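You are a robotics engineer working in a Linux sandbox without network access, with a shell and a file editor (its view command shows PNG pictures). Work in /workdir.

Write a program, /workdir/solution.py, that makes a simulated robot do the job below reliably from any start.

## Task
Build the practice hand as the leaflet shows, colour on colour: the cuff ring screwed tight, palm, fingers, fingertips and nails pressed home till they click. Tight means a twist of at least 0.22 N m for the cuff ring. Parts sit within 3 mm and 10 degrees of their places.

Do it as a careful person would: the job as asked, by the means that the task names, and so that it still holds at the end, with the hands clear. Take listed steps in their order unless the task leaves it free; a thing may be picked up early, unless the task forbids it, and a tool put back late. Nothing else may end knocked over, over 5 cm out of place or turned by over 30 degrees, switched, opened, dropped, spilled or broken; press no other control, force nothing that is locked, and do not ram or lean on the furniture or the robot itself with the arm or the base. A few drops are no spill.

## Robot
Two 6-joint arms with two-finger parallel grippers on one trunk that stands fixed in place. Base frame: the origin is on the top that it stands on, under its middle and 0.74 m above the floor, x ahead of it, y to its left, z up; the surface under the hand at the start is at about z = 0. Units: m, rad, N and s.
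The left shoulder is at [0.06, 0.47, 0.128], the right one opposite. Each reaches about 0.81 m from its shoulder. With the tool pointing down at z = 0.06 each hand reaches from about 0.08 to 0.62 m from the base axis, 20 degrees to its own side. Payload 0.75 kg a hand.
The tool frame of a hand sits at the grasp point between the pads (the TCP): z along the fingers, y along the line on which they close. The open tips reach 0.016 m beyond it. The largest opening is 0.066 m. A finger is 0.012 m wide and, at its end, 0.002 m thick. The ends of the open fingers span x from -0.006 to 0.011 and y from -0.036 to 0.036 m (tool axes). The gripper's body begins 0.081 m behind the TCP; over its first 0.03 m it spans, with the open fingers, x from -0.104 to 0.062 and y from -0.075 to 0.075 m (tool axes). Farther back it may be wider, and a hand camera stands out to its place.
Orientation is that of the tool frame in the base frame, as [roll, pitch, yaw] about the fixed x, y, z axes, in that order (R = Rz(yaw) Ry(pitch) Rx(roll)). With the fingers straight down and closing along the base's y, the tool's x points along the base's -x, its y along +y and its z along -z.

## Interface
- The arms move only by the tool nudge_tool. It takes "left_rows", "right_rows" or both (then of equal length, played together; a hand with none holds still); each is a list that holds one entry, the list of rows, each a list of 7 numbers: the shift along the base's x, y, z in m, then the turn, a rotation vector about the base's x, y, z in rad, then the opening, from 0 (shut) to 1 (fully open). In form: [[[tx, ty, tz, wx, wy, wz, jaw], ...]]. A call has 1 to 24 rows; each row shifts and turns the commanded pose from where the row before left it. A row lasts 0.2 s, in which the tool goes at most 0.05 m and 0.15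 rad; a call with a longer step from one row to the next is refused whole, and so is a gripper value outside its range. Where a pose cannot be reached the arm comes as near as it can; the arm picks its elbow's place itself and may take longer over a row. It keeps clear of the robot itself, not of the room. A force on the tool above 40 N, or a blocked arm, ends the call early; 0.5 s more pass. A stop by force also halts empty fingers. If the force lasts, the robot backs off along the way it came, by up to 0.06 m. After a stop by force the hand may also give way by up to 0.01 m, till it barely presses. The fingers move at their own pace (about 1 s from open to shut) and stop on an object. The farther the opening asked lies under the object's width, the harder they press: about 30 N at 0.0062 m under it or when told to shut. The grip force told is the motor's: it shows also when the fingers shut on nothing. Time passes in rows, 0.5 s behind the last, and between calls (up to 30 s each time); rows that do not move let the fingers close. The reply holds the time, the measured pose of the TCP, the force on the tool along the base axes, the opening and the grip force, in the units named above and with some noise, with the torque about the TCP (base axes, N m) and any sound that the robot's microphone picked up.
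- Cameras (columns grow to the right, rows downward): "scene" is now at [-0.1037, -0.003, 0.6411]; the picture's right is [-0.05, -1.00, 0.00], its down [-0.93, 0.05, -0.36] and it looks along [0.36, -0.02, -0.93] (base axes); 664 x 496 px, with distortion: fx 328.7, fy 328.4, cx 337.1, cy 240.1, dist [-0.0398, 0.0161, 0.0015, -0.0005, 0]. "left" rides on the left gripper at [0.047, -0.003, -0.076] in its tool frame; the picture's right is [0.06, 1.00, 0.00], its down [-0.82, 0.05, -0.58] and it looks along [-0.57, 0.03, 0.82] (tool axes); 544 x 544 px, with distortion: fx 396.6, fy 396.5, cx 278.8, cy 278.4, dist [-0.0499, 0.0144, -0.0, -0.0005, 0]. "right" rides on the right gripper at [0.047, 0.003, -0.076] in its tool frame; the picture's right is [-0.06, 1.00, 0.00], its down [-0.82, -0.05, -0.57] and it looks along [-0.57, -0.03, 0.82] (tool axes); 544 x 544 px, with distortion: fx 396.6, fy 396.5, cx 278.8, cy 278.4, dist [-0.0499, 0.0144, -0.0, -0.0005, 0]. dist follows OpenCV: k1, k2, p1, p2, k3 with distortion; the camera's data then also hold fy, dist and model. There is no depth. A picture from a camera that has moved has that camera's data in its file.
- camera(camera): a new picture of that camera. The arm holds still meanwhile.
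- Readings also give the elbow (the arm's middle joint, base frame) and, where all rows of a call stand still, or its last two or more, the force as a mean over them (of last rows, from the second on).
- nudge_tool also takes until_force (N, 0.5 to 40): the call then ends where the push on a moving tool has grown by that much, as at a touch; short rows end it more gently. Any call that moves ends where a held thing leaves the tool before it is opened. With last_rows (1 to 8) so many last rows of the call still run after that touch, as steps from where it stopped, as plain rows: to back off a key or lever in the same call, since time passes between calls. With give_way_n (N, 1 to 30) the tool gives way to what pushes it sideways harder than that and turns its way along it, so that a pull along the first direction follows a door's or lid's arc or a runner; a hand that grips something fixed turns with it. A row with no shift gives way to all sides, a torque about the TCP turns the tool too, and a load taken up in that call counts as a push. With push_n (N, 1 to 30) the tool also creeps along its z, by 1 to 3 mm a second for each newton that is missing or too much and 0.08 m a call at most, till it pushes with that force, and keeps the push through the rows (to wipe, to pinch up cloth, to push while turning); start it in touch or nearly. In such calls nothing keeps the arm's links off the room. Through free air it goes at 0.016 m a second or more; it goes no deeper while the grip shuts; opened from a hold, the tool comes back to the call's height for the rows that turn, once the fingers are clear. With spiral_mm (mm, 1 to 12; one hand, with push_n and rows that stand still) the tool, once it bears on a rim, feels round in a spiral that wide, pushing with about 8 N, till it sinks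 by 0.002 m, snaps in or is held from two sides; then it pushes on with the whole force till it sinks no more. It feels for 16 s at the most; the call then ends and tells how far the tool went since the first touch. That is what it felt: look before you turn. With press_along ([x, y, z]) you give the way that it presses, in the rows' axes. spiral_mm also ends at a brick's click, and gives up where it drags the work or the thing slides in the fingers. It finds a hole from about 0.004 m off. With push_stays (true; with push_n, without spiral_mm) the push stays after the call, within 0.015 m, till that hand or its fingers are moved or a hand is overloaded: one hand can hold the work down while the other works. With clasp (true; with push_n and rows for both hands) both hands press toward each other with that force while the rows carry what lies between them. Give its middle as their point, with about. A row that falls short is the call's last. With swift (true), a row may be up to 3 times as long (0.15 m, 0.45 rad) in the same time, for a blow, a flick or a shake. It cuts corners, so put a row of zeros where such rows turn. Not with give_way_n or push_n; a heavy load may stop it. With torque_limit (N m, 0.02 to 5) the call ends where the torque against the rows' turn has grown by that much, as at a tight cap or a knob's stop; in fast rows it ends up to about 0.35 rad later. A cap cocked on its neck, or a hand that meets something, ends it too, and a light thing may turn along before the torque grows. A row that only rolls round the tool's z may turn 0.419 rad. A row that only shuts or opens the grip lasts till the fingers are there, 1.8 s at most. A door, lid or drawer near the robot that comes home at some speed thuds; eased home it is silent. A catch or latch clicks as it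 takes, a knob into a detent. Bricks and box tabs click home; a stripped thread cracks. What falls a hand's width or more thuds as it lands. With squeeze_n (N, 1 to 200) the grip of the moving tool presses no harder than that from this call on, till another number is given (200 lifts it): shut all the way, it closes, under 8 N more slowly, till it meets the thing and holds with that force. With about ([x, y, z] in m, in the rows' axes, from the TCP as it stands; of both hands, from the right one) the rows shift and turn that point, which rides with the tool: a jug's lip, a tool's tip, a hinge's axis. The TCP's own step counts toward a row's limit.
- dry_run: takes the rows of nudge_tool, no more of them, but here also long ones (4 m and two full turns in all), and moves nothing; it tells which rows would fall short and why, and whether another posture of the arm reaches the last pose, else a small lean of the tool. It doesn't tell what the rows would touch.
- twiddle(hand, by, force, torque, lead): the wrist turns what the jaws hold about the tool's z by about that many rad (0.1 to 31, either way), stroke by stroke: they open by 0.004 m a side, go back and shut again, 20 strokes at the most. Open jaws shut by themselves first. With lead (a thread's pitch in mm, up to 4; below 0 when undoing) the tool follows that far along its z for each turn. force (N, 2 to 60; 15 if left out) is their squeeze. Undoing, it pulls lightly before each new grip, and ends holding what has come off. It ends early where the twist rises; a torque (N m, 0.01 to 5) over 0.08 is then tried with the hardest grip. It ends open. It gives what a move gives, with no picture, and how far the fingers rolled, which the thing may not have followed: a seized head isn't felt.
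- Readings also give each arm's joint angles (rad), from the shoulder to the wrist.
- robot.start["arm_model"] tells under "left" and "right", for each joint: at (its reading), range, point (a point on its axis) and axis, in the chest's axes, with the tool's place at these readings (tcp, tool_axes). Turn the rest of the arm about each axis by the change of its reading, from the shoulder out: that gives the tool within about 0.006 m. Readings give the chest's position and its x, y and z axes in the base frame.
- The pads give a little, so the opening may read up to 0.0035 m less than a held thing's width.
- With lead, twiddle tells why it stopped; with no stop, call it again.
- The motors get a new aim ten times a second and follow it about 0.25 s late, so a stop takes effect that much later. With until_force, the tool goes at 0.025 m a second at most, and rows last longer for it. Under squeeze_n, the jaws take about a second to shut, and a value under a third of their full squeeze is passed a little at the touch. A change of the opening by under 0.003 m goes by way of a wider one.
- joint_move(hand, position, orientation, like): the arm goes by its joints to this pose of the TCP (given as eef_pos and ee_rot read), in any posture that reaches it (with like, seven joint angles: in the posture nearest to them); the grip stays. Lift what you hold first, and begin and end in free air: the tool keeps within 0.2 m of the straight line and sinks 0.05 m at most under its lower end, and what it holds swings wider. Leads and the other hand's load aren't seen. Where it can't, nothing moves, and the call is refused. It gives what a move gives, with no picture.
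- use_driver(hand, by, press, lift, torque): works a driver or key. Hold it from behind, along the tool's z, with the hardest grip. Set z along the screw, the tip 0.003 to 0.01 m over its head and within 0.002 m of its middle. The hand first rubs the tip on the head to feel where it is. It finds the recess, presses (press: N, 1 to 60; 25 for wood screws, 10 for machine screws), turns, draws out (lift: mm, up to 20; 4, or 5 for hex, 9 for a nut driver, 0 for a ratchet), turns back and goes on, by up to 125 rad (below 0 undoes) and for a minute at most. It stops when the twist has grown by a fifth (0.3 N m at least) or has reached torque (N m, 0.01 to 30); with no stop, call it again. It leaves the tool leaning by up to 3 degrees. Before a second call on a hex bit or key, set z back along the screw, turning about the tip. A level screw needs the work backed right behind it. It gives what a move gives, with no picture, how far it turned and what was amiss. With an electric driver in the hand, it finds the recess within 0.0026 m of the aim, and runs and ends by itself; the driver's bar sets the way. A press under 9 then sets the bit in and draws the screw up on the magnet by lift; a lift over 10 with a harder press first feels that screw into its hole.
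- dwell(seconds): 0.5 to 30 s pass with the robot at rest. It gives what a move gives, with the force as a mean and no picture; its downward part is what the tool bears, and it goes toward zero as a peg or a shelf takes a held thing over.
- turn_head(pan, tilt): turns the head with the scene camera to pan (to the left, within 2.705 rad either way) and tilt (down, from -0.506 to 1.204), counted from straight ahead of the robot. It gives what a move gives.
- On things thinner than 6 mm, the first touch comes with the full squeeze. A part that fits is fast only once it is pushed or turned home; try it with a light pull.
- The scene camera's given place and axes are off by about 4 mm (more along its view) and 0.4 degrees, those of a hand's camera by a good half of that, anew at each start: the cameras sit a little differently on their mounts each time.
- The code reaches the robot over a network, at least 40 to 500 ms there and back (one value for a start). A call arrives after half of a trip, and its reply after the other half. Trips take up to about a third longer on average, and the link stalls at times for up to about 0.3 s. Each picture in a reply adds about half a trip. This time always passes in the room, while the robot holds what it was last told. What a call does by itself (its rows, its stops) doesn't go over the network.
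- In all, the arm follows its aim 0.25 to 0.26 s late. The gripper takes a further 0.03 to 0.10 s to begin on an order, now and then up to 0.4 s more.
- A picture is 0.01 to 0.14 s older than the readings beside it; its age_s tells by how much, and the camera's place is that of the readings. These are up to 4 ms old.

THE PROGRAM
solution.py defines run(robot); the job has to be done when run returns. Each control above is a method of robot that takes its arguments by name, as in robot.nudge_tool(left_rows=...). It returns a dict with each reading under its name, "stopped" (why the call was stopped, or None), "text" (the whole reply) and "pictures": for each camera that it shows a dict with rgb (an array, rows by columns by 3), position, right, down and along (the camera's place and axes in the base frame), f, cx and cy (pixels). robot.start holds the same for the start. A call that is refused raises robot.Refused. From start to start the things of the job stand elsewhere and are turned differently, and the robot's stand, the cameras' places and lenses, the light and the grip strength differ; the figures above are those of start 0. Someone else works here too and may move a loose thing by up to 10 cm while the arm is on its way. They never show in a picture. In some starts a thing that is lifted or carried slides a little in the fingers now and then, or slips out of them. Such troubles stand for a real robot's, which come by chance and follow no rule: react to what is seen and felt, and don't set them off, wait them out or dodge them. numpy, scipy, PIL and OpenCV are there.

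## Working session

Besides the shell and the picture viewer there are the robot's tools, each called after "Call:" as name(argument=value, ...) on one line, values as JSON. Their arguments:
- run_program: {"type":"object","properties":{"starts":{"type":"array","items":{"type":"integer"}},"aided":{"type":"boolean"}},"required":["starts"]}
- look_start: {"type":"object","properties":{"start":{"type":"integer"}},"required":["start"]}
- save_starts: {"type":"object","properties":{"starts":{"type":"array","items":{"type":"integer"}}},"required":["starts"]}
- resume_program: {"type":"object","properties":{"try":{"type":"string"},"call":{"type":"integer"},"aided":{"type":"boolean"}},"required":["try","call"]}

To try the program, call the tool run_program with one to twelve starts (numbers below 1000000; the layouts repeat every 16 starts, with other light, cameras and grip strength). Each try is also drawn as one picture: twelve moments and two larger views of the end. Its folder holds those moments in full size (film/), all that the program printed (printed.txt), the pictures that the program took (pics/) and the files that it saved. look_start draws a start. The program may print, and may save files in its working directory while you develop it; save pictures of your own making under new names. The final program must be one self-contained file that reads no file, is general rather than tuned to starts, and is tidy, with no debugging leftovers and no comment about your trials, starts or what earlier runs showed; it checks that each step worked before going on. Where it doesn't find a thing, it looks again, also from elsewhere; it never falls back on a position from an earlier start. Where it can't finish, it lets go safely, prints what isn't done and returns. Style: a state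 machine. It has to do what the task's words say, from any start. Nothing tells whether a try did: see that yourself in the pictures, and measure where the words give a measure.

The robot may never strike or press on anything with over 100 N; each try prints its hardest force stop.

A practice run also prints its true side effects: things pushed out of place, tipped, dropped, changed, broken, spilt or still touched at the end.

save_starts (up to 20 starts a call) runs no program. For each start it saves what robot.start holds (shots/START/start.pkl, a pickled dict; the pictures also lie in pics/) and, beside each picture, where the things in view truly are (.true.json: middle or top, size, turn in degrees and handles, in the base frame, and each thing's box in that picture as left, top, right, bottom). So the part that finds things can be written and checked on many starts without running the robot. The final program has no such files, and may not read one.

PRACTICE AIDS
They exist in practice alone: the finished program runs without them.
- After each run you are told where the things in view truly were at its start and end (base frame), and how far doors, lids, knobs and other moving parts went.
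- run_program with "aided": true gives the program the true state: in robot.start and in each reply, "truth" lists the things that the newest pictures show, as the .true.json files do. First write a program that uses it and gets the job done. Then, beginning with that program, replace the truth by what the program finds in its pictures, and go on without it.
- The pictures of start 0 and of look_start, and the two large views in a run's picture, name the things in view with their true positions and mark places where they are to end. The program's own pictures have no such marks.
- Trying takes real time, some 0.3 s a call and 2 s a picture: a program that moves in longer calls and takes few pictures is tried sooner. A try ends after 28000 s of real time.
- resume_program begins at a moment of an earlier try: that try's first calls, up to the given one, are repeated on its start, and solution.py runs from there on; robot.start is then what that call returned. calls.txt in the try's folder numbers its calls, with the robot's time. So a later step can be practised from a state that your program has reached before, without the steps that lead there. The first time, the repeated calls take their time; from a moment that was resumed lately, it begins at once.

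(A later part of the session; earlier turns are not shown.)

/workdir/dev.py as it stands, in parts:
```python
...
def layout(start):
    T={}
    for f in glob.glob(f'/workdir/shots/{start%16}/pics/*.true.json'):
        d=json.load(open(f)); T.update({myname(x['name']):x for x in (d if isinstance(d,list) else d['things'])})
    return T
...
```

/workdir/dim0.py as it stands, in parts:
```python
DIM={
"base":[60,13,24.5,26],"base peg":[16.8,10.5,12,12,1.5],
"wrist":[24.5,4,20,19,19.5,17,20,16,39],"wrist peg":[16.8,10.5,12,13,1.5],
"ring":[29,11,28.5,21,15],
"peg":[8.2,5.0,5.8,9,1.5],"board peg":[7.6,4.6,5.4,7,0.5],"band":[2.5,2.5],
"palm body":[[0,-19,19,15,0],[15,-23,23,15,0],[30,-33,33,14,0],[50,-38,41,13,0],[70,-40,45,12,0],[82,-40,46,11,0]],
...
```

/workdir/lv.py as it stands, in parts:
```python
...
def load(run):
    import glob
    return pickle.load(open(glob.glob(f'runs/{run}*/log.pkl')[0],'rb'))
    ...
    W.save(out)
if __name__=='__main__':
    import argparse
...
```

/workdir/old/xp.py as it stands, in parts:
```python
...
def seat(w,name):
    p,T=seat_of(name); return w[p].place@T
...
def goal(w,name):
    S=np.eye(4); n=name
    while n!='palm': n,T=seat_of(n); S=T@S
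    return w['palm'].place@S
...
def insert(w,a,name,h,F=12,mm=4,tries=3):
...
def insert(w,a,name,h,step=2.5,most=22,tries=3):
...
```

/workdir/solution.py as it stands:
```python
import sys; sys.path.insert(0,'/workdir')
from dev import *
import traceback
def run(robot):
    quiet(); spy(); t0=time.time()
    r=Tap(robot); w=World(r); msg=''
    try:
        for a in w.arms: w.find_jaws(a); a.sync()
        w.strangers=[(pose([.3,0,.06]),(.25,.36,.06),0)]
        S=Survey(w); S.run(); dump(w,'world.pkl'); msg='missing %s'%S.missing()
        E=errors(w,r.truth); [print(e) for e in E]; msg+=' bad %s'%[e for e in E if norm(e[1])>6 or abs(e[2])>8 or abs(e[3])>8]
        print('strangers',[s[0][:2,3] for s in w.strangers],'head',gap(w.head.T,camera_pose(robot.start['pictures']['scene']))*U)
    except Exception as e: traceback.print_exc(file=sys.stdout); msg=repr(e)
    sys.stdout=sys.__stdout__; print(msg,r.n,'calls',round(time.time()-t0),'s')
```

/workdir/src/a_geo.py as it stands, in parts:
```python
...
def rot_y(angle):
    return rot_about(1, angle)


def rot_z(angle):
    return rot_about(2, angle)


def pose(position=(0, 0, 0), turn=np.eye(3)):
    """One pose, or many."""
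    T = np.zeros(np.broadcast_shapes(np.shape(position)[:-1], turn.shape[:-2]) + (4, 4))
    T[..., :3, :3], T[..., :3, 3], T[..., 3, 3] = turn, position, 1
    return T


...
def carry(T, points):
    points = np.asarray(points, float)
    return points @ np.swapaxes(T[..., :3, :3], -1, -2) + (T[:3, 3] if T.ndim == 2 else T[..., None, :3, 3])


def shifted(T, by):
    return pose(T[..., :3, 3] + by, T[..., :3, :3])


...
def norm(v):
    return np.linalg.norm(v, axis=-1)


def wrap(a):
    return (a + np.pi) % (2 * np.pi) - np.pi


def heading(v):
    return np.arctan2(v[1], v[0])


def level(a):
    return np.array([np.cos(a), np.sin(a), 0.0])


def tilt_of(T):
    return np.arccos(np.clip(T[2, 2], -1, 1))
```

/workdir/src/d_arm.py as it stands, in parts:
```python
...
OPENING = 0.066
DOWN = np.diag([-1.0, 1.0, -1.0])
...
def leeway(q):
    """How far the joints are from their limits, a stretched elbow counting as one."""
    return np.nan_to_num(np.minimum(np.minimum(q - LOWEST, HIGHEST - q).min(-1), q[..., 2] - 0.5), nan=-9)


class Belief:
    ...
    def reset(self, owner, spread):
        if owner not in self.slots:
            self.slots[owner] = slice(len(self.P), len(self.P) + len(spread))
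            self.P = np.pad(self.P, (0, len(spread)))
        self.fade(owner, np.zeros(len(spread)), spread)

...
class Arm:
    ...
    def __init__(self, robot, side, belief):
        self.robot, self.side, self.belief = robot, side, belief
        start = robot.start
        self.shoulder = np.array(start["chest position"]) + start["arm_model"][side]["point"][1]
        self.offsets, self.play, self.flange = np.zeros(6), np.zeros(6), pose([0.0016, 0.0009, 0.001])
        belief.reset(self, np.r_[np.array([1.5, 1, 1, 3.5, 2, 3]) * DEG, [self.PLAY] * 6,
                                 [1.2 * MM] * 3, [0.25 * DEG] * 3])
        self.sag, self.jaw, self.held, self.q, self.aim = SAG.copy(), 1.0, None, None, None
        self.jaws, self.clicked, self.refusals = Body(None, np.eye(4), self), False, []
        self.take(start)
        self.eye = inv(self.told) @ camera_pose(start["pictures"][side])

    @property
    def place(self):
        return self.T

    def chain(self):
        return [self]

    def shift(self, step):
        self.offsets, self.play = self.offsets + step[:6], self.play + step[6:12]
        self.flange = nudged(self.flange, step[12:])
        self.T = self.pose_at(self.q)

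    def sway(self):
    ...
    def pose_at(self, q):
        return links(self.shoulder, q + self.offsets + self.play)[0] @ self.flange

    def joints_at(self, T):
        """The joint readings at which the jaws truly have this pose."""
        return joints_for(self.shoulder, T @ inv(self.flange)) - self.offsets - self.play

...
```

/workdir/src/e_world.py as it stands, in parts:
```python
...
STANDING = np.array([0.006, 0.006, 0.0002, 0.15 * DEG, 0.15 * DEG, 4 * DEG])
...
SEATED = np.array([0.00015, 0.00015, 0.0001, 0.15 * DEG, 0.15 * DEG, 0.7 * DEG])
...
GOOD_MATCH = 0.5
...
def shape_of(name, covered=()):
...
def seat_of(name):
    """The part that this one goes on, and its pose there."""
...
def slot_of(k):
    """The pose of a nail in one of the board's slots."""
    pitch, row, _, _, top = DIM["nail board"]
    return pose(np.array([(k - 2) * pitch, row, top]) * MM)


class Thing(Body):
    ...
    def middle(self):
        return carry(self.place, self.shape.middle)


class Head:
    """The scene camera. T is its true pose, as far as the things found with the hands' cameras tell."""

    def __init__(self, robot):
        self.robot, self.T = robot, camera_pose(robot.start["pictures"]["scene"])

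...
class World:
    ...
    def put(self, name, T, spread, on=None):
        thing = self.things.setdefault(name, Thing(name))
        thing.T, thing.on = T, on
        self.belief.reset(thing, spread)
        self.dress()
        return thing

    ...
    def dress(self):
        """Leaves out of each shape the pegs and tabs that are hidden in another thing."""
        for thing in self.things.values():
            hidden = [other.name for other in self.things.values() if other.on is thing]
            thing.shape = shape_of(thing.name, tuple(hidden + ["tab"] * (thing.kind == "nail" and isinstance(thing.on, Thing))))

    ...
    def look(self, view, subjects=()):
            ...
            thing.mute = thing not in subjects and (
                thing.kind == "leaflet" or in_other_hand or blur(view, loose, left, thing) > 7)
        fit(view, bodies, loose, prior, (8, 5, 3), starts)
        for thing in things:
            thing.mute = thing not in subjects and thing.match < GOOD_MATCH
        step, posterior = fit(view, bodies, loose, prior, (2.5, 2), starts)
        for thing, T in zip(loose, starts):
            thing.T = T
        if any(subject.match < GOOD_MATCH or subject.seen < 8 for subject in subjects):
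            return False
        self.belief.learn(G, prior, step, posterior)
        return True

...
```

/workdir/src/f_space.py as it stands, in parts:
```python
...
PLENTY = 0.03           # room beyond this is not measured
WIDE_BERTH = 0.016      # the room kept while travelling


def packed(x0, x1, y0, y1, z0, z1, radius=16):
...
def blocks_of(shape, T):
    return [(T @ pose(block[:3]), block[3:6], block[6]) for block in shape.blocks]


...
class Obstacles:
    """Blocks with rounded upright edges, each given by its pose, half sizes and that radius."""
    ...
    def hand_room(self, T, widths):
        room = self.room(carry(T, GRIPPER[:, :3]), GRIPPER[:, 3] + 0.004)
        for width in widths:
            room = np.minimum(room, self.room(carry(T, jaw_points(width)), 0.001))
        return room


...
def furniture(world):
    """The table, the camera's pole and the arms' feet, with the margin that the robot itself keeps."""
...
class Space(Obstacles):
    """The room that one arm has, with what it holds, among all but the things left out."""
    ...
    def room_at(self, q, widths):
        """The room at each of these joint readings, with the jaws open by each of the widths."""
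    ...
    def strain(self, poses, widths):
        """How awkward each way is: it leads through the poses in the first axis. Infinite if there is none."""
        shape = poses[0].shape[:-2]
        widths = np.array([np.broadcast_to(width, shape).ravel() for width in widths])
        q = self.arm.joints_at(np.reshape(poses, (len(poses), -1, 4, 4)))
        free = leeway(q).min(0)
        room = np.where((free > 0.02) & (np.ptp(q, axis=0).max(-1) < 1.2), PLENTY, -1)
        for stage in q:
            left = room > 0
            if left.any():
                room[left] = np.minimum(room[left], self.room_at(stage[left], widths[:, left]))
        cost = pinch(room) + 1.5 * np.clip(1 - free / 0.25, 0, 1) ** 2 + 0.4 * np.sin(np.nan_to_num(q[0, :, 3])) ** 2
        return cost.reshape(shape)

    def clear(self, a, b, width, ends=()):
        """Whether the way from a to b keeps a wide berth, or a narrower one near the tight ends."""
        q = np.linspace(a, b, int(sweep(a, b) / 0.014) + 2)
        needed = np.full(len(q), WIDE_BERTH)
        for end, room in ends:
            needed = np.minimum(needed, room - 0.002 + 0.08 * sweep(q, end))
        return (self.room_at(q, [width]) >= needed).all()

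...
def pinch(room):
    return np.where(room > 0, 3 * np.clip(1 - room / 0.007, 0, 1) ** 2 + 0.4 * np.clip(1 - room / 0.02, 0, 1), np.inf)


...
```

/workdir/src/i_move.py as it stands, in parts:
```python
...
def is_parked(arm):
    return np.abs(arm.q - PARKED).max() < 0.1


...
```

```bash
cd /workdir; cat > t.py <<'E'
from tp import *
for f in sorted(glob.glob('runs/02[68]*/world.pkl')):
    s=int(f.split('start')[1].split('/')[0]); w,n,tr=pickle.load(open(f,'rb')); L=layout(s)
    print(s,[(k,((np.array(tr[k]['centre'])-L[k]['centre'])*1e3).round().tolist(),tr[k]['yaw']-L[k]['yaw']) for k in tr if k in L and norm(np.array(tr[k]['centre'])-L[k]['centre'])>.003])
E
python3 t.py; sed -n 61,100p runs/021_start8/log.txt | cut -c1-180; grep -n "base" runs/011_start8/solution.py | cut -c1-250; grep -h "palm" runs/020_start8/log.txt runs/019_start8/log.txt| head -24 | cut -c1-200
```

```text
10 []
3 []
0 []
1 []
11 []
12 []
13 []
14 [('base', [-70.0, -47.0, 0.0], 0.0)]
2 []
7 []
 look 218 far True | green nail m0.61 n121 d[ 2.5 -0.9  0.4 -0.  -0.3  1.1]
 look 220 near True | green nail m0.68 n128 d[ 0.7 -0.4  0.3 -0.  -0.   0.2]
 settle 1 [-0.33 -0.6  -0.64] [-0.05 -0.14  0.07]
 gripped 0.0028 30.8 in hand [ 0.38 -1.11 -0.91 -0.12  0.16 -0.18]
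 look 226 held True | green nail m0.55 n88 d[-0.5 -0.4  0.  -1.2  2.4  2.1]
   in hand [ 0.35 -1.75 -0.91  1.38  0.47 -3.23] [0.3  0.17 0.47 0.8  1.34 1.07]
 look 230 over True | green tip m0.81 n232 d[-1.2  0.7 -0.3  0.1  0.1 -0.2] | green nail m0.57 n86 d[ 0.   0.   0.1 -0.5 -0.1  0.6]
  230 over off [-0.16 -1.33 42.11 -0.76  1.1   0.87] F [0.9 4.8 2.1] T [0.06, -0.05, -0.05] w 0.0028
CHECKPOINT nailover call 230 pics 21
 look 232 over True | green tip m0.76 n243 d[-1.2 -0.4  0.6 -0.2  0.2 -0. ] | green nail m0.54 n77 d[-0.   0.  -0.  -0.2  0.   0.1]
  232 over off [ 1.67 -0.5  13.88 -0.22  0.38  0.07] F [2.6 7.3 3.2] T [-0.05, 0.04, 0.03] w 0.0028
   doubt [0.69 0.73 0.58]
 settle 1 [ 0.06 -0.02  0.03] [-0.18  0.2   0.16]
  234 ready off [-0.03  0.09  7.97 -0.07 -0.26 -0.16] F [2.3 6.1 2.4] T [-0.1, 0.0, 0.04] w 0.0028
  235 enter off [ 0.18 -0.11  5.51  0.28 -0.39 -0.08] F [0.  5.  6.8] T [-0.08, 0.0, -0.04] w 0.0028
  236 down off [ 0.16 -0.2   3.78  0.15 -0.72  0.02] F [0.3 2.8 9.3] T [-0.15, 0.11, 0.08] w 0.0028
 look 237 in True | green tip m0.75 n222 d[ 0.2 -0.4  0.8 -0.1  0.1 -0.2] | green nail m0.51 n69 d[ 0.1  0.1  0.  -0.1 -0.2  0.2]
  237 looked off [ 0.46  0.22  3.03 -0.15 -0.83  0.42] F [0.3 2.8 9.3] T [-0.15, 0.11, 0.08] w 0.0028
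   TRUE green nail ([0.186, -0.039, 0.25], 57.0, 1, [0.232, 0.268])
 look 240 over True | green tip m0.80 n284 d[-0.7  0.  -0.2 -0.1  0.1 -0. ] | green nail m0.63 n79 d[ 0.1  0.1 -0.   0.  -0.3  0.4]
  240 over off [-0.52 -0.71 17.9  -0.33 -0.49  0.36] F [-2.  -5.4 -3.9] T [0.0, -0.07, 0.06] w 0.0028
   doubt [0.65 0.7  0.58]
 settle 1 [-0.32 -0.31  0.2 ] [ 0.1  -0.15  0.26]
  242 ready off [ 0.4  -0.08  7.8   0.08  0.16 -0.26] F [1.1 5.1 3.5] T [-0.14, 0.02, 0.05] w 0.0028
  243 enter off [ 0.8  -0.05  5.46  0.27 -0.65 -0.04] F [1.2 4.6 6.1] T [-0.09, 0.1, 0.04] w 0.0028
  244 down off [ 0.62 -0.13  3.23  0.15 -0.92 -0.  ] F [ 0.1  0.5 10.4] T [-0.13, 0.02, 0.09] w 0.0028
 look 245 in True | green tip m0.75 n227 d[ 0.1 -0.3  0.5 -0.1  0.  -0.1] | green nail m0.54 n68 d[ 0.   0.1 -0.   0.  -0.1  0.1]
  245 looked off [ 0.84  0.07  2.67  0.05 -1.07  0.15] F [ 0.1  0.5 10.4] T [-0.13, 0.02, 0.09] w 0.0028
   TRUE green nail ([0.186, -0.039, 0.25], 56.0, 1, [0.232, 0.268])
   [246 nudge_tool] heard: snap
  246 push 2 off [-0.03 -0.18 -1.   -0.25 -0.35  0.2 ] F [ 0.3 -2.3  5.9] T [0.07, -0.06, 0.02] w 0.0028
 look 247 pushed True | green tip m0.76 n206 d[-0.3 -0.1 -0.  -0.1  0.1 -0.1] | green nail m0.59 n70 d[ 0.1  0.1 -0.1  0.1 -0.6  1. ]
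  247 looked off [ 0.32 -0.37 -1.06 -0.69 -0.84  1.24] F [ 0.3 -2.3  5.9] T [0.07, -0.06, 0.02] w 0.0028
   TRUE green nail ([0.186, -0.04, 0.246], 56.0, 1, [0.228, 0.264])
 look 252 free True | green nail m0.63 n108 d[-0.2  0.   0.2 -0.  -0.   0. ]
  252 looked off [-0.01 -0.17 -0.    0.02 -0.   -0.03] F [1.7 4.7 3.7] T [-0.06, 0.02, 0.0] w 0.0226
   TRUE green nail ([0.186, -0.04, 0.246], 56.0, 1, [0.228, 0.264])
CHECKPOINT nail call 252 pics 27
6:    # turn the base with the right arm
7:    b=w['base']; az=heading(b.place[:3,3]-R.shoulder)-8*DEG
9:    travel(R,shifted(b.place@G,[0,0,.09]),.2,1.0); look(w,R,['base'],'far',250)
10:    R.go(shifted(b.place@G,[0,0,.04])); look(w,R,['base'],'near',250)
13:    R.go(goal@inv(b.T),pace=.5); look(w,R,['base'],'turned',250); print(gap(goal,b.place)*U,R.force)
14:    R.grip(1); w.put('base',pose(np.r_[b.place[:2,3],0],rot_z(heading(b.place[:3,0]))),STANDING*[.2,.2,1,1,1,.3])
15:    R.go(shifted(R.T,[0,0,.08])); look(w,R,['base'],'free',250); print(gap(goal,b.place)*U,w.robot.truth['base'])
17:    save(w,'base')
23:    travel(L,hover(w,L,'wrist',.05),.16); look(w,L,['base','wrist'],'over',200); rep(w,L,'wrist','over')
24:    L.go(hover(w,L,'wrist',.025)); look(w,L,['base','wrist'],'over',200); rep(w,L,'wrist','over')
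27:    look(w,L,['base','wrist'],'at',200); rep(w,L,'wrist','at')
33:    look(w,L,['base','wrist'],'pressed',200); rep(w,L,'wrist','pressed')
35:    L.grip(.85); w.put('wrist',seat_of('wrist')[1],SEATED*5,w['base']); L.held=None
36:    L.go(shifted(L.T,[0,0,.05])); look(w,L,['wrist','base'],'after',200); rep(w,L,'wrist','after')
 look 164 over True | palm m0.77 n194 d[ 0.1 -0.2  0.3  0.   0.1 -0. ] | green finger m0.59 n194 d[ 0.   0.1 -0.  -0.   0.   0. ]
 look 166 over True | palm m0.77 n228 d[-0.5 -0.1  0.6  0.   0.  -0.1] | green finger m0.52 n194 d[ 0.   0.  -0.  -0.   0.   0.2]
 look 170 in False | palm m0.77 n225 d[0. 0. 0. 0. 0. 0.] | green finger m0.47 n172 d[ 0. -0.  0. -0.  0. -0.]
 look 123 far True | palm m0.80 n391 d[-0.1  2.4  0.7  0.2  0.1 -0.8]
 look 125 near True | palm m0.81 n457 d[-0.5  0.7 -0.1  0.   0.1  0.1]
 look 131 held True | palm m0.77 n526 d[-0.3  0.5  0.3  0.6 -0.1  0. ]
 look 135 over True | base m0.97 n123 d[-0.8  0.   0.4  0.  -0.   0.2] | palm m0.77 n533 d[-0.  0. -0.  0.  0. -0.]
 look 137 over True | base m0.97 n142 d[-0.1 -0.2 -0.2 -0.   0.  -0. ] | palm m0.78 n536 d[-0.  0. -0.  0.  0. -0.]
 look 140 sp True | base m0.98 n145 d[ 0.1  0.  -0.2 -0.  -0.   0. ] | palm m0.80 n534 d[-0.5 -2.  -0.2 -1.6  0.4 -0.1]
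   TRUE palm ([0.177, -0.04, 0.117], 58.0, 0, [0.062, 0.171])
 look 144 free True | palm m0.79 n415 d[-0.4 -0.7 -0.3 -0.2 -0.   0. ]
   TRUE palm ([0.177, -0.04, 0.117], 58.0, 0, [0.062, 0.171])
CHECKPOINT palm call 146 pics 8
 look 161 over True | palm m0.76 n132 d[-0.7 -0.6  0.5 -0.   0.1 -0.1] | green finger m0.63 n246 d[ 0.   0.1 -0.  -0.   0.   0.3]
 look 163 over True | palm m0.79 n101 d[ 0.1 -0.1  0.1  0.   0.  -0. ] | green finger m0.62 n241 d[-0.   0.  -0.   0.   0.   0.1]
 look 169 sp True | palm m0.65 n185 d[-0.3 -0.4  0.3  0.  -0.  -0.1] | green finger m0.66 n196 d[-0.8 -2.2  0.1 -2.2  0.7  1.6]
 look 175 pushed False | palm m0.76 n149 d[ 0.  0.  0. -0.  0.  0.] | green finger m0.04 n218 d[ 0. -0.  0. -0.  0.  0.]
 look 179 over False | palm m0.81 n119 d[ 0.  0.  0.  0. -0. -0.] | green finger m0.12 n230 d[-0.  0.  0.  0. -0. -0.]
```

```bash
cd /workdir; cp -r src old/src_0040; python3 - <<'E'
def sub(f,a,b):
    s=open(f).read(); assert s.count(a)==1,(f,a,s.count(a)); open(f,'w').write(s.replace(a,b))
# space: slightly negative room is allowed at a price
sub('src/f_space.py','WIDE_BERTH = 0.016      # the room kept while travelling\n','WIDE_BERTH = 0.016      # the room kept while travelling\nTIGHTEST = -0.003       # the margins may be used up by this much where there is no other way\n')
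sub('src/f_space.py','left = room > 0\n','left = room > TIGHTEST\n')
sub('src/f_space.py','''    return np.where(room > 0, 3 * np.clip(1 - room / 0.007, 0, 1) ** 2 + 0.4 * np.clip(1 - room / 0.02, 0, 1), np.inf)''',
'''    cost = 3 * np.clip(1 - room / 0.007, 0, 1) ** 2 + 0.4 * np.clip(1 - room / 0.02, 0, 1)
    return np.where(room > TIGHTEST, cost + 10 * np.minimum(room, 0) / TIGHTEST, np.inf)''')
sub('src/f_space.py','''    def clear(self, a, b, width, ends=()):''','''    def free_roll(self, T):
        """The ends of the longest roll that the open hand can make at this pose, as joint readings, or None."""
        q = np.tile(self.arm.joints_at(T), (59, 1))
        q[:, 5] = np.linspace(-2.9, 2.9, len(q))
        if leeway(q).min() < 0.02:
            return None
        blocked = np.flatnonzero(np.r_[True, self.room_at(q, [OPENING]) < 0.003, True])
        k = np.diff(blocked).argmax()
        return q[[blocked[k], blocked[k + 1] - 2]] if np.diff(blocked)[k] > 6 else None

    def clear(self, a, b, width, ends=()):''')
# arm: can forget its calibration
sub('src/d_arm.py','''        self.offsets, self.play, self.flange = np.zeros(6), np.zeros(6), pose([0.0016, 0.0009, 0.001])
        belief.reset(self, np.r_[np.array([1.5, 1, 1, 3.5, 2, 3]) * DEG, [self.PLAY] * 6,
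                                 [1.2 * MM] * 3, [0.25 * DEG] * 3])
        self.sag,''','''        self.unlearn()
        self.sag,''')
sub('src/d_arm.py','''    @property
    def place(self):
        return self.T

    def chain(self):''','''    def unlearn(self):
        self.offsets, self.play, self.flange = np.zeros(6), np.zeros(6), pose([0.0016, 0.0009, 0.001])
        self.belief.reset(self, np.r_[np.array([1.5, 1, 1, 3.5, 2, 3]) * DEG, [self.PLAY] * 6,
                                      [1.2 * MM] * 3, [0.25 * DEG] * 3])

    @property
    def place(self):
        return self.T

    def chain(self):''')
sub('src/e_world.py','''        if any(subject.match < GOOD_MATCH or subject.seen < 8 for subject in subjects):''','''        if any(subject.match < subject.least_match or subject.seen < 8 for subject in subjects):''')
sub('src/e_world.py','''        return carry(self.place, self.shape.middle)

''','''        return carry(self.place, self.shape.middle)

    @property
    def least_match(self):
        """Nails show few sharp edges, and the jaws shade what they hold."""
        return 0.38 if self.kind == "nail" or isinstance(self.on, Arm) else 0.6 if self.kind == "base" else GOOD_MATCH

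''')
E
cat > src/g_plan.py <<'E'
# ---------------------------------------------------------------- choosing holds, order and places

STEPS = [["wrist"], ["ring"], ["palm"]] + [[f"{colour} {kind}" for colour in COLOURS] for kind in ("finger", "tip", "nail")]
PARTS = [name for step in STEPS for name in step]
ENTRY = dict(wrist=0.012, ring=0.056, palm=0.013, finger=0.009, tip=0.009, nail=0.006)   # length of the way in
HOVER = 0.011           # the height over the way in from which a part is aimed
PAD_MIDDLE = 0.0024
BEARINGS = np.arange(36) * 10 * DEG
RELAY = 4.0             # the cost of setting a part down and taking it anew
ROLL_HEIGHT = dict(base=0.0315, ring=0.0385)     # of the grasp point while the hand turns these

Hold = namedtuple("Hold", "pose width gape")
Move = namedtuple("Move", "cost arm hold on goal final")     # the goal is given on that thing, or on the table


def kind_of(name):
    return name.rpartition(" ")[2]


def earlier_than(name):
    return PARTS[:PARTS.index(next(step for step in STEPS if name in step)[0])]


def leaning(bearing, lean):
    """The tool pointing down, then leant toward the bearing; the camera is below it for a lean above 0."""
    return rot_z(bearing) @ rot_y(-lean) @ DOWN


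def hold_at(point, turn, depth):
    return pose(np.asarray(point) - turn @ (PAD_MIDDLE, 0, depth), turn)


def back_off(T, distance):
    """Away from the work: half up, half back along the fingers."""
    way = UP - T[..., :3, 2]
    return shifted(T, distance * way / norm(way)[..., None])


def grips_of(name):
    """Rows of: grip point, width, depth in the jaws (all mm), bearings allowed, and {lean: cost}."""
    kind, flat, edge, round_ = kind_of(name), (0, 18), (9, 27), range(36)
    upright = {-15: 1.2, 0: 0.4, 12: 0.05, 24: 0, 35: 0.3, 45: 0.9}
    steep = {50: 2.0, 55: 1.8, 60: 1.8, 66: 2.2}
    if kind == "wrist":
        return [((0, 0, 27), 33, 6, flat, {0: 0.1, 12: 0, 24: 0.2, 35: 0.6, **steep}),
                ((0, 0, 27), 40, 6, (7, 8, 9, 10, 11, 25, 26, 27, 28, 29), {12: 2.5, **steep})]
    if kind == "ring":
        return [((0, 0, 9), 57.6, 9.5, round_, {0: 0, 15: 1, 30: 1.5})]
    if kind == "palm":
        return [((2, 0, 78), 24, 6, flat, {-15: 0.8, 0: 0, 12: 0.05, 24: 0.3, 35: 0.8}),
                ((0, 0, 11), 45, 6, edge, {50: 2.2, 54: 2.0, 58: 1.8, 64: 1.8, 72: 2.2})]
    size = DIM[name]
    if kind == "finger":
        return [((0, 0, 18), 2 * size[0], 8, round_, upright),
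                ((0.9 * size[2], 0, size[3] - 7), 2 * size[1], 11, round_, steep)]
    if kind == "tip":
        return [((0, 0, 17), 2 * size[1], 8, round_, upright), ((0, 0, size[2] - 4), 2 * size[1], 11, round_, steep)]
    return [((0, 1.5 - size[1], 26.5), 3, 8, flat,
             {-34: 2.4, -24: 1.6, -12: 0.8, 0: 0.3, 8: 0.1, 16: 0, 24: 0, 32: 0.4, 40: 1.2}),
            ((0, -1, 9), size[0], 14, edge, {55: 3.0, 62: 3.0, 70: 3.3})]


class Holds:
    """The ways to hold a part: the tool's poses in the part's frame."""

    def __init__(self, name):
        rows = [(point, width, depth, bearings, lean, cost)
                for point, width, depth, bearings, leans in grips_of(name) for lean, cost in leans.items()]
        self.all_round = np.array([hold_at(np.array(point) * MM, leaning(BEARINGS, lean * DEG), depth * MM)
                                   for point, _, depth, _, lean, _ in rows])
        self.row, self.bearing = np.array([(r, b) for r, row in enumerate(rows) for b in row[3]]).T
        self.poses = self.all_round[self.row, self.bearing]
        self.row_width = np.array([row[1] for row in rows]) * MM
        self.width = self.row_width[self.row]
        self.lean, self.cost = np.array([row[4:] for row in rows], float)[self.row].T

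    def __getitem__(self, k):
        return Hold(self.poses[k], self.width[k], gape(self.width[k]))


holds_of = lru_cache(None)(Holds)


def gape(width):
    return np.minimum(width + 0.015, OPENING)


def loosened(width):
    return np.minimum(width + 0.008, OPENING)


def way_to_take(T):
    return [T, back_off(T, 0.025), back_off(T, 0.055), shifted(T, 0.03 * UP)]


def way_to_seat(T, kind):
    above = shifted(T, (ENTRY[kind] + HOVER) * UP)
    return [T, above, back_off(above, 0.02), back_off(T, 0.035)]


@lru_cache(None)
def goal_of(name):
    """A part's place in the base's frame."""
    if name == "base":
        return np.eye(4)
    parent, T = seat_of(name)
    return goal_of(parent) @ T


@lru_cache(None)
def crowding(name, other):
    """The room that each hold on a part leaves to another part of the hand, on the way to its seat."""
    holds = holds_of(name)
    if other == seat_of(name)[0] and kind_of(name) == "nail":
        return np.where(holds.lean < 50, PLENTY, -1)
    blocks = Obstacles(blocks_of(shape_of(other), goal_of(other)))
    return np.min([blocks.hand_room(T, [holds.width, loosened(holds.width)])
                   for T in way_to_seat(goal_of(name) @ holds.poses, kind_of(name))[::3]], 0)


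def over_axis(arm, point):
    """The tool pointing down with the last joint's axis through this point."""
    turn = leaning(heading(point - arm.shoulder), 0)
    return pose(point + turn @ (arm.flange[:3, 3] * (1, 1, 0)), turn)


class Planner:
    """Costs are arrays over arms and holds; an infinite one rules a way out."""

    def __init__(self, world):
        self.world, self.failures = world, []

    def space(self, arm, names):
        return Space(self.world, arm, [thing for thing in self.world.things.values() if thing.name in names])

    def grudge(self, name, arm):
        """What speaks against each hold on the part, because one like it has failed."""
        poses = holds_of(name).poses
        return sum(2.5 * np.exp(-((poses - move.hold.pose)[:, :3, :3] ** 2).sum((1, 2)) / 0.3)
                   for failed, move in self.failures if failed == name and move.arm is arm)

    def taking(self, thing, gone=()):
        holds, costs = holds_of(thing.name), []
        T = thing.place @ holds.poses
        downward = T[:, 2, 2] < -np.cos(50 * DEG) if tilt_of(thing.place) > 1 else np.ones(len(T), bool)
        for arm in self.world.arms:
            cost, width = np.full(len(T), np.inf), holds.width[downward]
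            cost[downward] = self.space(arm, [thing.name, *gone]).strain(way_to_take(T[downward]), [width, gape(width)])
            costs.append(cost + holds.cost + self.grudge(thing.name, arm))
        return np.array(costs)

    @staticmethod
    def reaching(name, base, spaces, wanted):
        """The cost of bringing a part to its seat, with the wanted holds."""
        holds = holds_of(name)
        costs, width = np.full((2, len(wanted)), np.inf), holds.width[wanted]
        way = way_to_seat(base @ goal_of(name) @ holds.poses[wanted], kind_of(name))
        for cost, space in zip(costs, spaces):
            cost[wanted] = space.strain(way, [width, loosened(width)]) if wanted.any() else np.inf
        return costs

    @staticmethod
    def any_spin(name, costs):
        """The ring may go on turned any way: for each hold, the cheapest one that differs only by a spin."""
        holds, best = holds_of(name), np.indices(costs.shape)[1]
        for row in np.unique(holds.row) if name == "ring" else ():
            alike = np.flatnonzero(holds.row == row)
            best[:, alike] = alike[costs[:, alike].argmin(1), None]
        return np.take_along_axis(costs, best, 1), best

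    def seating(self, thing):
        parent = seat_of(thing.name)[0]
        spaces = [self.space(arm, [thing.name] + [parent] * (thing.kind == "nail")) for arm in self.world.arms]
        return self.reaching(thing.name, self.world["base"].place, spaces, crowding(thing.name, parent) > TIGHTEST)

    def rolling(self, name, base):
        """The arm that can turn the base or the ring farthest at one go, and the ends of its stroke."""
        strokes = [(arm, self.space(arm, ["base", "wrist", "ring"]).free_roll(
            over_axis(arm, base[:3, 3] * (1, 1, 0) + ROLL_HEIGHT[name] * UP))) for arm in self.world.arms]
        return max(((arm, ends) for arm, ends in strokes if ends is not None), default=None,
                   key=lambda stroke: np.ptp(stroke[1][:, 5]) + min(leeway(stroke[1].mean(0)), 0.3) - 0.3 * is_parked(stroke[0]))

    def stances(self, thing):
        """Places to set a part down, and the turns that it may have at each."""
        world = self.world
        others = [t for t in world.things.values() if t is not thing]
        if thing.kind == "nail":
            slots = [world["nail board"].place @ slot_of(k) for k in range(5)]
            return ([T for T in slots if all(norm(t.place[:3, 3] - T[:3, 3]) > 0.03 for t in others if t.kind == "nail")],
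                    np.arange(36) % 18 == 0)
        grid = np.array([(x, y, 0.012) for x in np.arange(0.05, 0.46, 0.015) for y in np.arange(-0.36, 0.37, 0.015)])
        grid = grid[[cv2.pointPolygonTest(world.table, (x, y), True) > 0.01 for x, y, _ in grid]]
        blocks = furniture(world)[1:] + world.strangers + [b for t in others for b in blocks_of(t.shape, t.place)]
        room = Obstacles(blocks).room(grid[:, None], norm(thing.shape.points[:, :2]).max(), 0.05)
        spots, merit = [], np.where(room > 0.012, room - 0.03 * np.abs(grid[:, 1]), -1)
        while merit.max() > -1 and len(spots) < 20:
            spots.append(grid[merit.argmax()] * (1, 1, 0))
            merit[norm(grid - spots[-1]) < 0.06] = -1
        return [pose(spot) for spot in spots], np.ones(36, bool)

    def standing(self, thing, spots, turns):
        """The cost of holding the part at each stance, over arms, holds, spots and turns."""
        holds = holds_of(thing.name)
        around = (holds.bearing[:, None] + np.arange(36)) % 36
        wanted = np.zeros(holds.all_round.shape[:2], bool)
        wanted[holds.row[:, None], around[:, turns]] = True
        T = np.array(spots)[:, None] @ holds.all_round[wanted]
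        width = holds.row_width[np.nonzero(wanted)[0]]
        costs = np.full((2, len(spots)) + wanted.shape, np.inf)
        for cost, arm in zip(costs, self.world.arms):
            space = self.space(arm, [thing.name] + ["nail board"] * (thing.kind == "nail"))
            cost[:, wanted] = space.strain(way_to_take(T)[::2], [gape(width)])
        return np.where(turns, costs[:, :, holds.row[:, None], around], np.inf).transpose(0, 2, 1, 3)

    def holding(self, thing, move):
        """In place of the cost of taking a part: the hold that it is in, which costs nothing."""
        costs = np.full((2, len(holds_of(thing.name).poses)), np.inf)
        unlike = ((holds_of(thing.name).poses - inv(thing.T))[:, :3] * (1, 1, 1, 10)) ** 2
        costs[self.world.arms.index(move.arm), unlike.sum((1, 2)).argmin()] = 0
        return costs

    def move(self, thing, taking, direct=True):
        """The next thing to do with a part: which arm holds it how, and whether it must be set down first."""
        world, holds = self.world, holds_of(thing.name)
        seating, alike = self.any_spin(thing.name, self.seating(thing))
        onward, relay = seating, np.full(seating.shape + (1, 1), np.inf)
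        if not direct or (taking + seating).min() > RELAY + taking.min() + seating.min():
            spots, turns = self.stances(thing)
            standing = self.standing(thing, spots, turns) if spots else relay
            for _ in range(2):
                relay = RELAY + standing + np.minimum((standing + (holds.cost + onward)[..., None, None]).min((0, 1)), 100)
                onward = np.minimum(seating, relay.min((2, 3)))
        if not direct:
            onward, seating = relay.min((2, 3)), seating + np.inf
        a, k = np.unravel_index((taking + onward).argmin(), taking.shape)
        cost, arm = taking[a, k] + onward[a, k], world.arms[a]
        if onward[a, k] == seating[a, k]:
            parent, T = seat_of(thing.name)
            return Move(cost, arm, holds[k], world[parent], T @ holds.poses[alike[a, k]] @ inv(holds.poses[k]), True)
        spot, turn = np.unravel_index(relay[a, k].argmin(), relay.shape[2:])
        T = spots[spot] @ pose(turn=rot_z(BEARINGS[turn]))
        on = world["nail board"] if thing.kind == "nail" else None
        return Move(cost, arm, holds[k], on, T if on is None else inv(on.place) @ T, False)

    def fetching(self, name):
        """The cost of getting a part into each hold, with a rough price for going by way of the table."""
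        if name not in self.world.things:
            return np.tile(holds_of(name).cost, (2, 1))
        taking = self.taking(self.world[name], earlier_than(name))
        detour = np.minimum(taking.min(1), 8) + RELAY + 1
        detour = detour[:, None] + 30 * np.isinf(taking).all(1)[:, None] if kind_of(name) == "nail" else detour.min()
        return np.minimum(taking, detour + holds_of(name).cost)

    def order(self, names, base, fetching):
        """The cost and the order of one step's parts, found by taking the hand apart again."""
        step = next(step for step in STEPS if names[0] in step)
        there = ["base"] + earlier_than(names[0]) + [name for name in step if name not in names]
        spaces = [self.space(arm, PARTS + ["base"]) for arm in self.world.arms]
        rooms = {name: np.min([crowding(name, other) for other in there], 0) for name in names}
        ways = {name: fetching[name] + self.any_spin(name, self.reaching(name, base, spaces, rooms[name] > TIGHTEST))[0]
                for name in names}

        def cost(name, before):
            room = np.min([rooms[name]] + [crowding(name, other) for other in before if other != name], 0)
            return min((ways[name] + pinch(room)).min(), 100)

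        left, order, total = list(names), [], 0.0
        while left:
            last = min(left, key=lambda name: cost(name, left) - cost(name, []))
            total += cost(last, left)
            left.remove(last)
            order.insert(0, last)
        return total, order

    def place_for_base(self):
        """Where the base should stand, and how it should be turned, for all that is to come."""
        world = self.world
        now = world["base"].place
        fetching = {name: self.fetching(name) for name in PARTS}
        blocks = furniture(world)[1:] + world.strangers + [
            b for t in world.things.values() if t.name != "base" for b in blocks_of(t.shape, t.place)]
        spots = world.base_home + np.array([far * level(a) for far in (0.02, 0.036) for a in np.arange(8) * 45 * DEG])
        room = Obstacles(blocks).room(np.linspace(now[:3, 3], spots, 4, axis=1)[:, 1:] + 0.008 * UP, DIM["base"][0] * MM)
        spots = [now[:3, 3]] + list(spots[room > 0.01])

        @lru_cache(None)
        def cost(spot, turn):
            base = pose(spots[spot], rot_z(turn * DEG) @ now[:3, :3])
            stroke = self.rolling("ring", base)
            effort = SLIDE * (spot > 0) + 0.7 * (turn != 0) + abs(wrap(turn * DEG)) / 4
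            return (effort + (100 if stroke is None else 6 / np.ptp(stroke[1][:, 5]))
                    + sum(self.order(step, base, fetching)[0] for step in STEPS))

        best = []
        for turn in sorted(range(0, 360, 20), key=lambda turn: cost(0, turn))[:2]:
            spot = min(range(len(spots)), key=lambda spot: cost(spot, turn))
            best += [(cost(spot, (turn + more) % 360), spot, turn + more) for more in (-20, -10, 0, 10, 20)]
        total, spot, turn = min(best)
        return total, pose(spots[spot], rot_z(turn * DEG) @ now[:3, :3])
SLIDE=3
E
cat > tp.py <<'E'
from dev import *
import dev
def loadw(f):
    w,n,tr=pickle.load(open(f,'rb'))
    for a in w.arms:
        a.refusals=getattr(a,'refusals',[]); a.q=PARKED.copy(); a.T=a.pose_at(a.q)
    w.dress()
    return w
def desc(m):
    R=m.hold.pose[:3,:3]; return '%s %.1f L%d b%d%s'%(m.arm.side[0],m.cost,round(np.arccos(-R[2,2])/DEG)*(1 if R[2,0]<1e-6 else -1),round(heading(-R[:,1])/DEG+90)%360,'' if m.final else ' ->(%.2f,%.2f)'%tuple(m.goal[:2,3]))
if __name__=='__main__':
  for f in sorted(glob.glob('runs/02[68]*/world.pkl')):
   if sys.argv[1:] and f.split('start')[1].split('/')[0] not in sys.argv[1:]: continue
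   for dev.SLIDE in (0,1000):
    w=loadw(f); P=Planner(w); t0=time.time()
    total,B=P.place_for_base(); print('==',f[5:17],'total %.1f'%total,'base',w['base'].place[:2,3],round(heading(w['base'].place[:3,0])/DEG),'->',B[:2,3],round(heading(B[:3,0])/DEG),'%.0fs'%(time.time()-t0),end=' ')
    w['base'].T=B; out=[]; tot=0
    for step in STEPS:
        left=list(step); t0=time.time()
        while left:
            name=P.order(left,B,{n:P.fetching(n) for n in left})[1][0]; t=w[name]
            for k in range(4):
                m=P.move(t,P.taking(t)); tot+=m.cost*(k==0)
                if m.cost>2.5 or k: out.append(name+':'+desc(m))
                if m.final or not np.isfinite(m.cost): break
                w.put(name,m.goal,STANDING,m.on)
            p,T=seat_of(name); w.put(name,T,SEATED,w[p]); left.remove(name)
    print('sum %.1f'%tot); print('    ',' | '.join(out),flush=True)
E
export OMP_NUM_THREADS=1 OPENBLAS_NUM_THREADS=1; (timeout 570 python3 tp.py 10 1 11 12 0 > v/a.txt 2>&1 & timeout 570 python3 tp.py 13 2 7 14 3 > v/b.txt 2>&1; wait); cat v/a.txt v/b.txt
```

```text
== 026_start10/ total 25.5 base [0.3 0. ] 52 -> [0.27 0.  ] 12 28s sum 27.3
     ring:r 3.2 L0 b0 | palm:r 4.3 L72 b90 | blue tip:l 4.6 L35 b220 | purple nail:r 4.0 L24 b0
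== 026_start10/ total 28.8 base [0.3 0. ] 52 -> [0.3 0. ] 22 24s sum 28.0
     ring:r 3.2 L0 b0 | palm:r 4.3 L64 b90 | purple nail:r 4.6 L24 b0
== 028_start0/w total 16.6 base [ 0.16 -0.01] 76 -> [ 0.15 -0.03] 76 39s sum 16.4
     ring:r 3.2 L0 b70
== 028_start0/w total 17.4 base [ 0.16 -0.01] 76 -> [ 0.16 -0.01] 76 37s sum 17.1
     ring:r 3.2 L0 b70
== 028_start1/w total 28.5 base [0.25 0.  ] -44 -> [ 0.21 -0.  ] 56 33s sum 26.4
     ring:r 6.1 L30 b220 | yellow nail:r 5.1 L40 b0
== 028_start1/w total 29.9 base [0.25 0.  ] -44 -> [0.25 0.  ] 56 32s sum 27.8
     ring:r 6.1 L30 b220 | purple nail:r 2.6 L16 b0 | yellow nail:r 5.1 L40 b0
== 028_start11/ total 22.8 base [ 0.21 -0.09] -90 -> [ 0.19 -0.06] -40 33s sum 30.3
     ring:r 2.9 L0 b70 | palm:r 4.4 L72 b90 | purple tip:l 3.4 L24 b320 | blue tip:r 7.7 L55 b90 ->(0.10,-0.27) | blue tip:r 1.2 L12 b180
== 028_start11/ total 23.6 base [ 0.21 -0.09] -90 -> [ 0.21 -0.09] -40 31s sum 26.5
     ring:r 2.8 L0 b70 | palm:r 4.4 L72 b90 | purple tip:r 3.1 L24 b340 | blue tip:r 4.5 L0 b20
== 028_start12/ total 25.9 base [ 0.09 -0.23] 93 -> [ 0.09 -0.19] -67 24s sum 24.1
     ring:r 3.4 L0 b160 | palm:r 4.4 L58 b270 | blue tip:l 2.7 L55 b330
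== 028_start12/ total 27.8 base [ 0.09 -0.23] 93 -> [ 0.09 -0.23] -67 22s sum 27.5
     ring:r 3.4 L0 b160 | palm:r 4.4 L58 b270 | blue tip:l 3.1 L55 b340
== 026_start3/w total 38.1 base [0.27 0.01] -141 -> [0.24 0.01] 29 31s sum 38.7
     ring:r 2.8 L0 b70 | green finger:l 11.0 L66 b280 | purple tip:l 7.0 L35 b230 | blue nail:r 4.4 L16 b180 ->(-0.10,-0.04) | blue nail:r 0.3 L24 b0 | purple nail:r 2.9 L24 b0
== 026_start3/w total 39.2 base [0.27 0.01] -141 -> [0.27 0.01] 29 27s sum 40.0
     ring:r 2.8 L0 b70 | green finger:l 11.0 L66 b280 | purple tip:l 7.0 L35 b230 | blue nail:r 4.6 L16 b0 ->(-0.10,-0.04) | blue nail:r 0.3 L24 b0 | purple nail:r 3.0 L24 b0
== 028_start13/ total 21.6 base [0.23 0.02] 168 -> [ 0.2  -0.01] 8 36s sum 24.3
     ring:r 3.1 L0 b120 | blue tip:l 7.2 L45 b140 ->(0.10,-0.22) | blue tip:r 1.4 L12 b0
== 028_start13/ total 24.6 base [0.23 0.02] 168 -> [0.23 0.02] 18 34s sum 26.7
     ring:r 3.1 L0 b120 | blue tip:l 7.3 L35 b150 ->(0.30,0.21) | blue tip:l 1.1 L12 b0 | purple nail:r 3.7 L24 b0
== 028_start14/ total 31.5 base [ 0.22 -0.03] -83 -> [ 0.25 -0.04] -23 35s sum 29.7
     ring:r 3.1 L0 b140 | purple tip:l 2.8 L24 b350 | yellow tip:l 6.7 L66 b20 | red tip:l 2.6 L24 b50 | yellow nail:r 5.4 L40 b0
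== 028_start14/ total 32.9 base [ 0.22 -0.03] -83 -> [ 0.22 -0.03] -23 34s sum 32.7
     ring:r 3.1 L0 b140 | red finger:r 2.6 L0 b350 | purple tip:l 2.6 L24 b350 | yellow tip:l 7.9 L60 b20 | red tip:l 2.5 L24 b50 | yellow nail:r 6.2 L40 b0
== 028_start2/w total 15.5 base [0.13 0.05] 1 -> [0.14 0.04] 1 21s sum 19.1
     ring:l 3.2 L0 b110 | green tip:l 5.0 L60 b310
== 028_start2/w total 15.9 base [0.13 0.05] 1 -> [0.13 0.05] 1 21s sum 17.2
     ring:l 3.2 L0 b110
== 028_start7/w total 22.8 base [0.17 0.02] -102 -> [ 0.15 -0.  ] 8 35s sum 21.0
     ring:r 6.0 L30 b300 | yellow tip:r 2.9 L55 b70
== 028_start7/w total 24.1 base [0.17 0.02] -102 -> [0.17 0.02] 28 33s sum 22.2
     ring:r 6.0 L30 b300 | yellow tip:r 3.0 L35 b80
```

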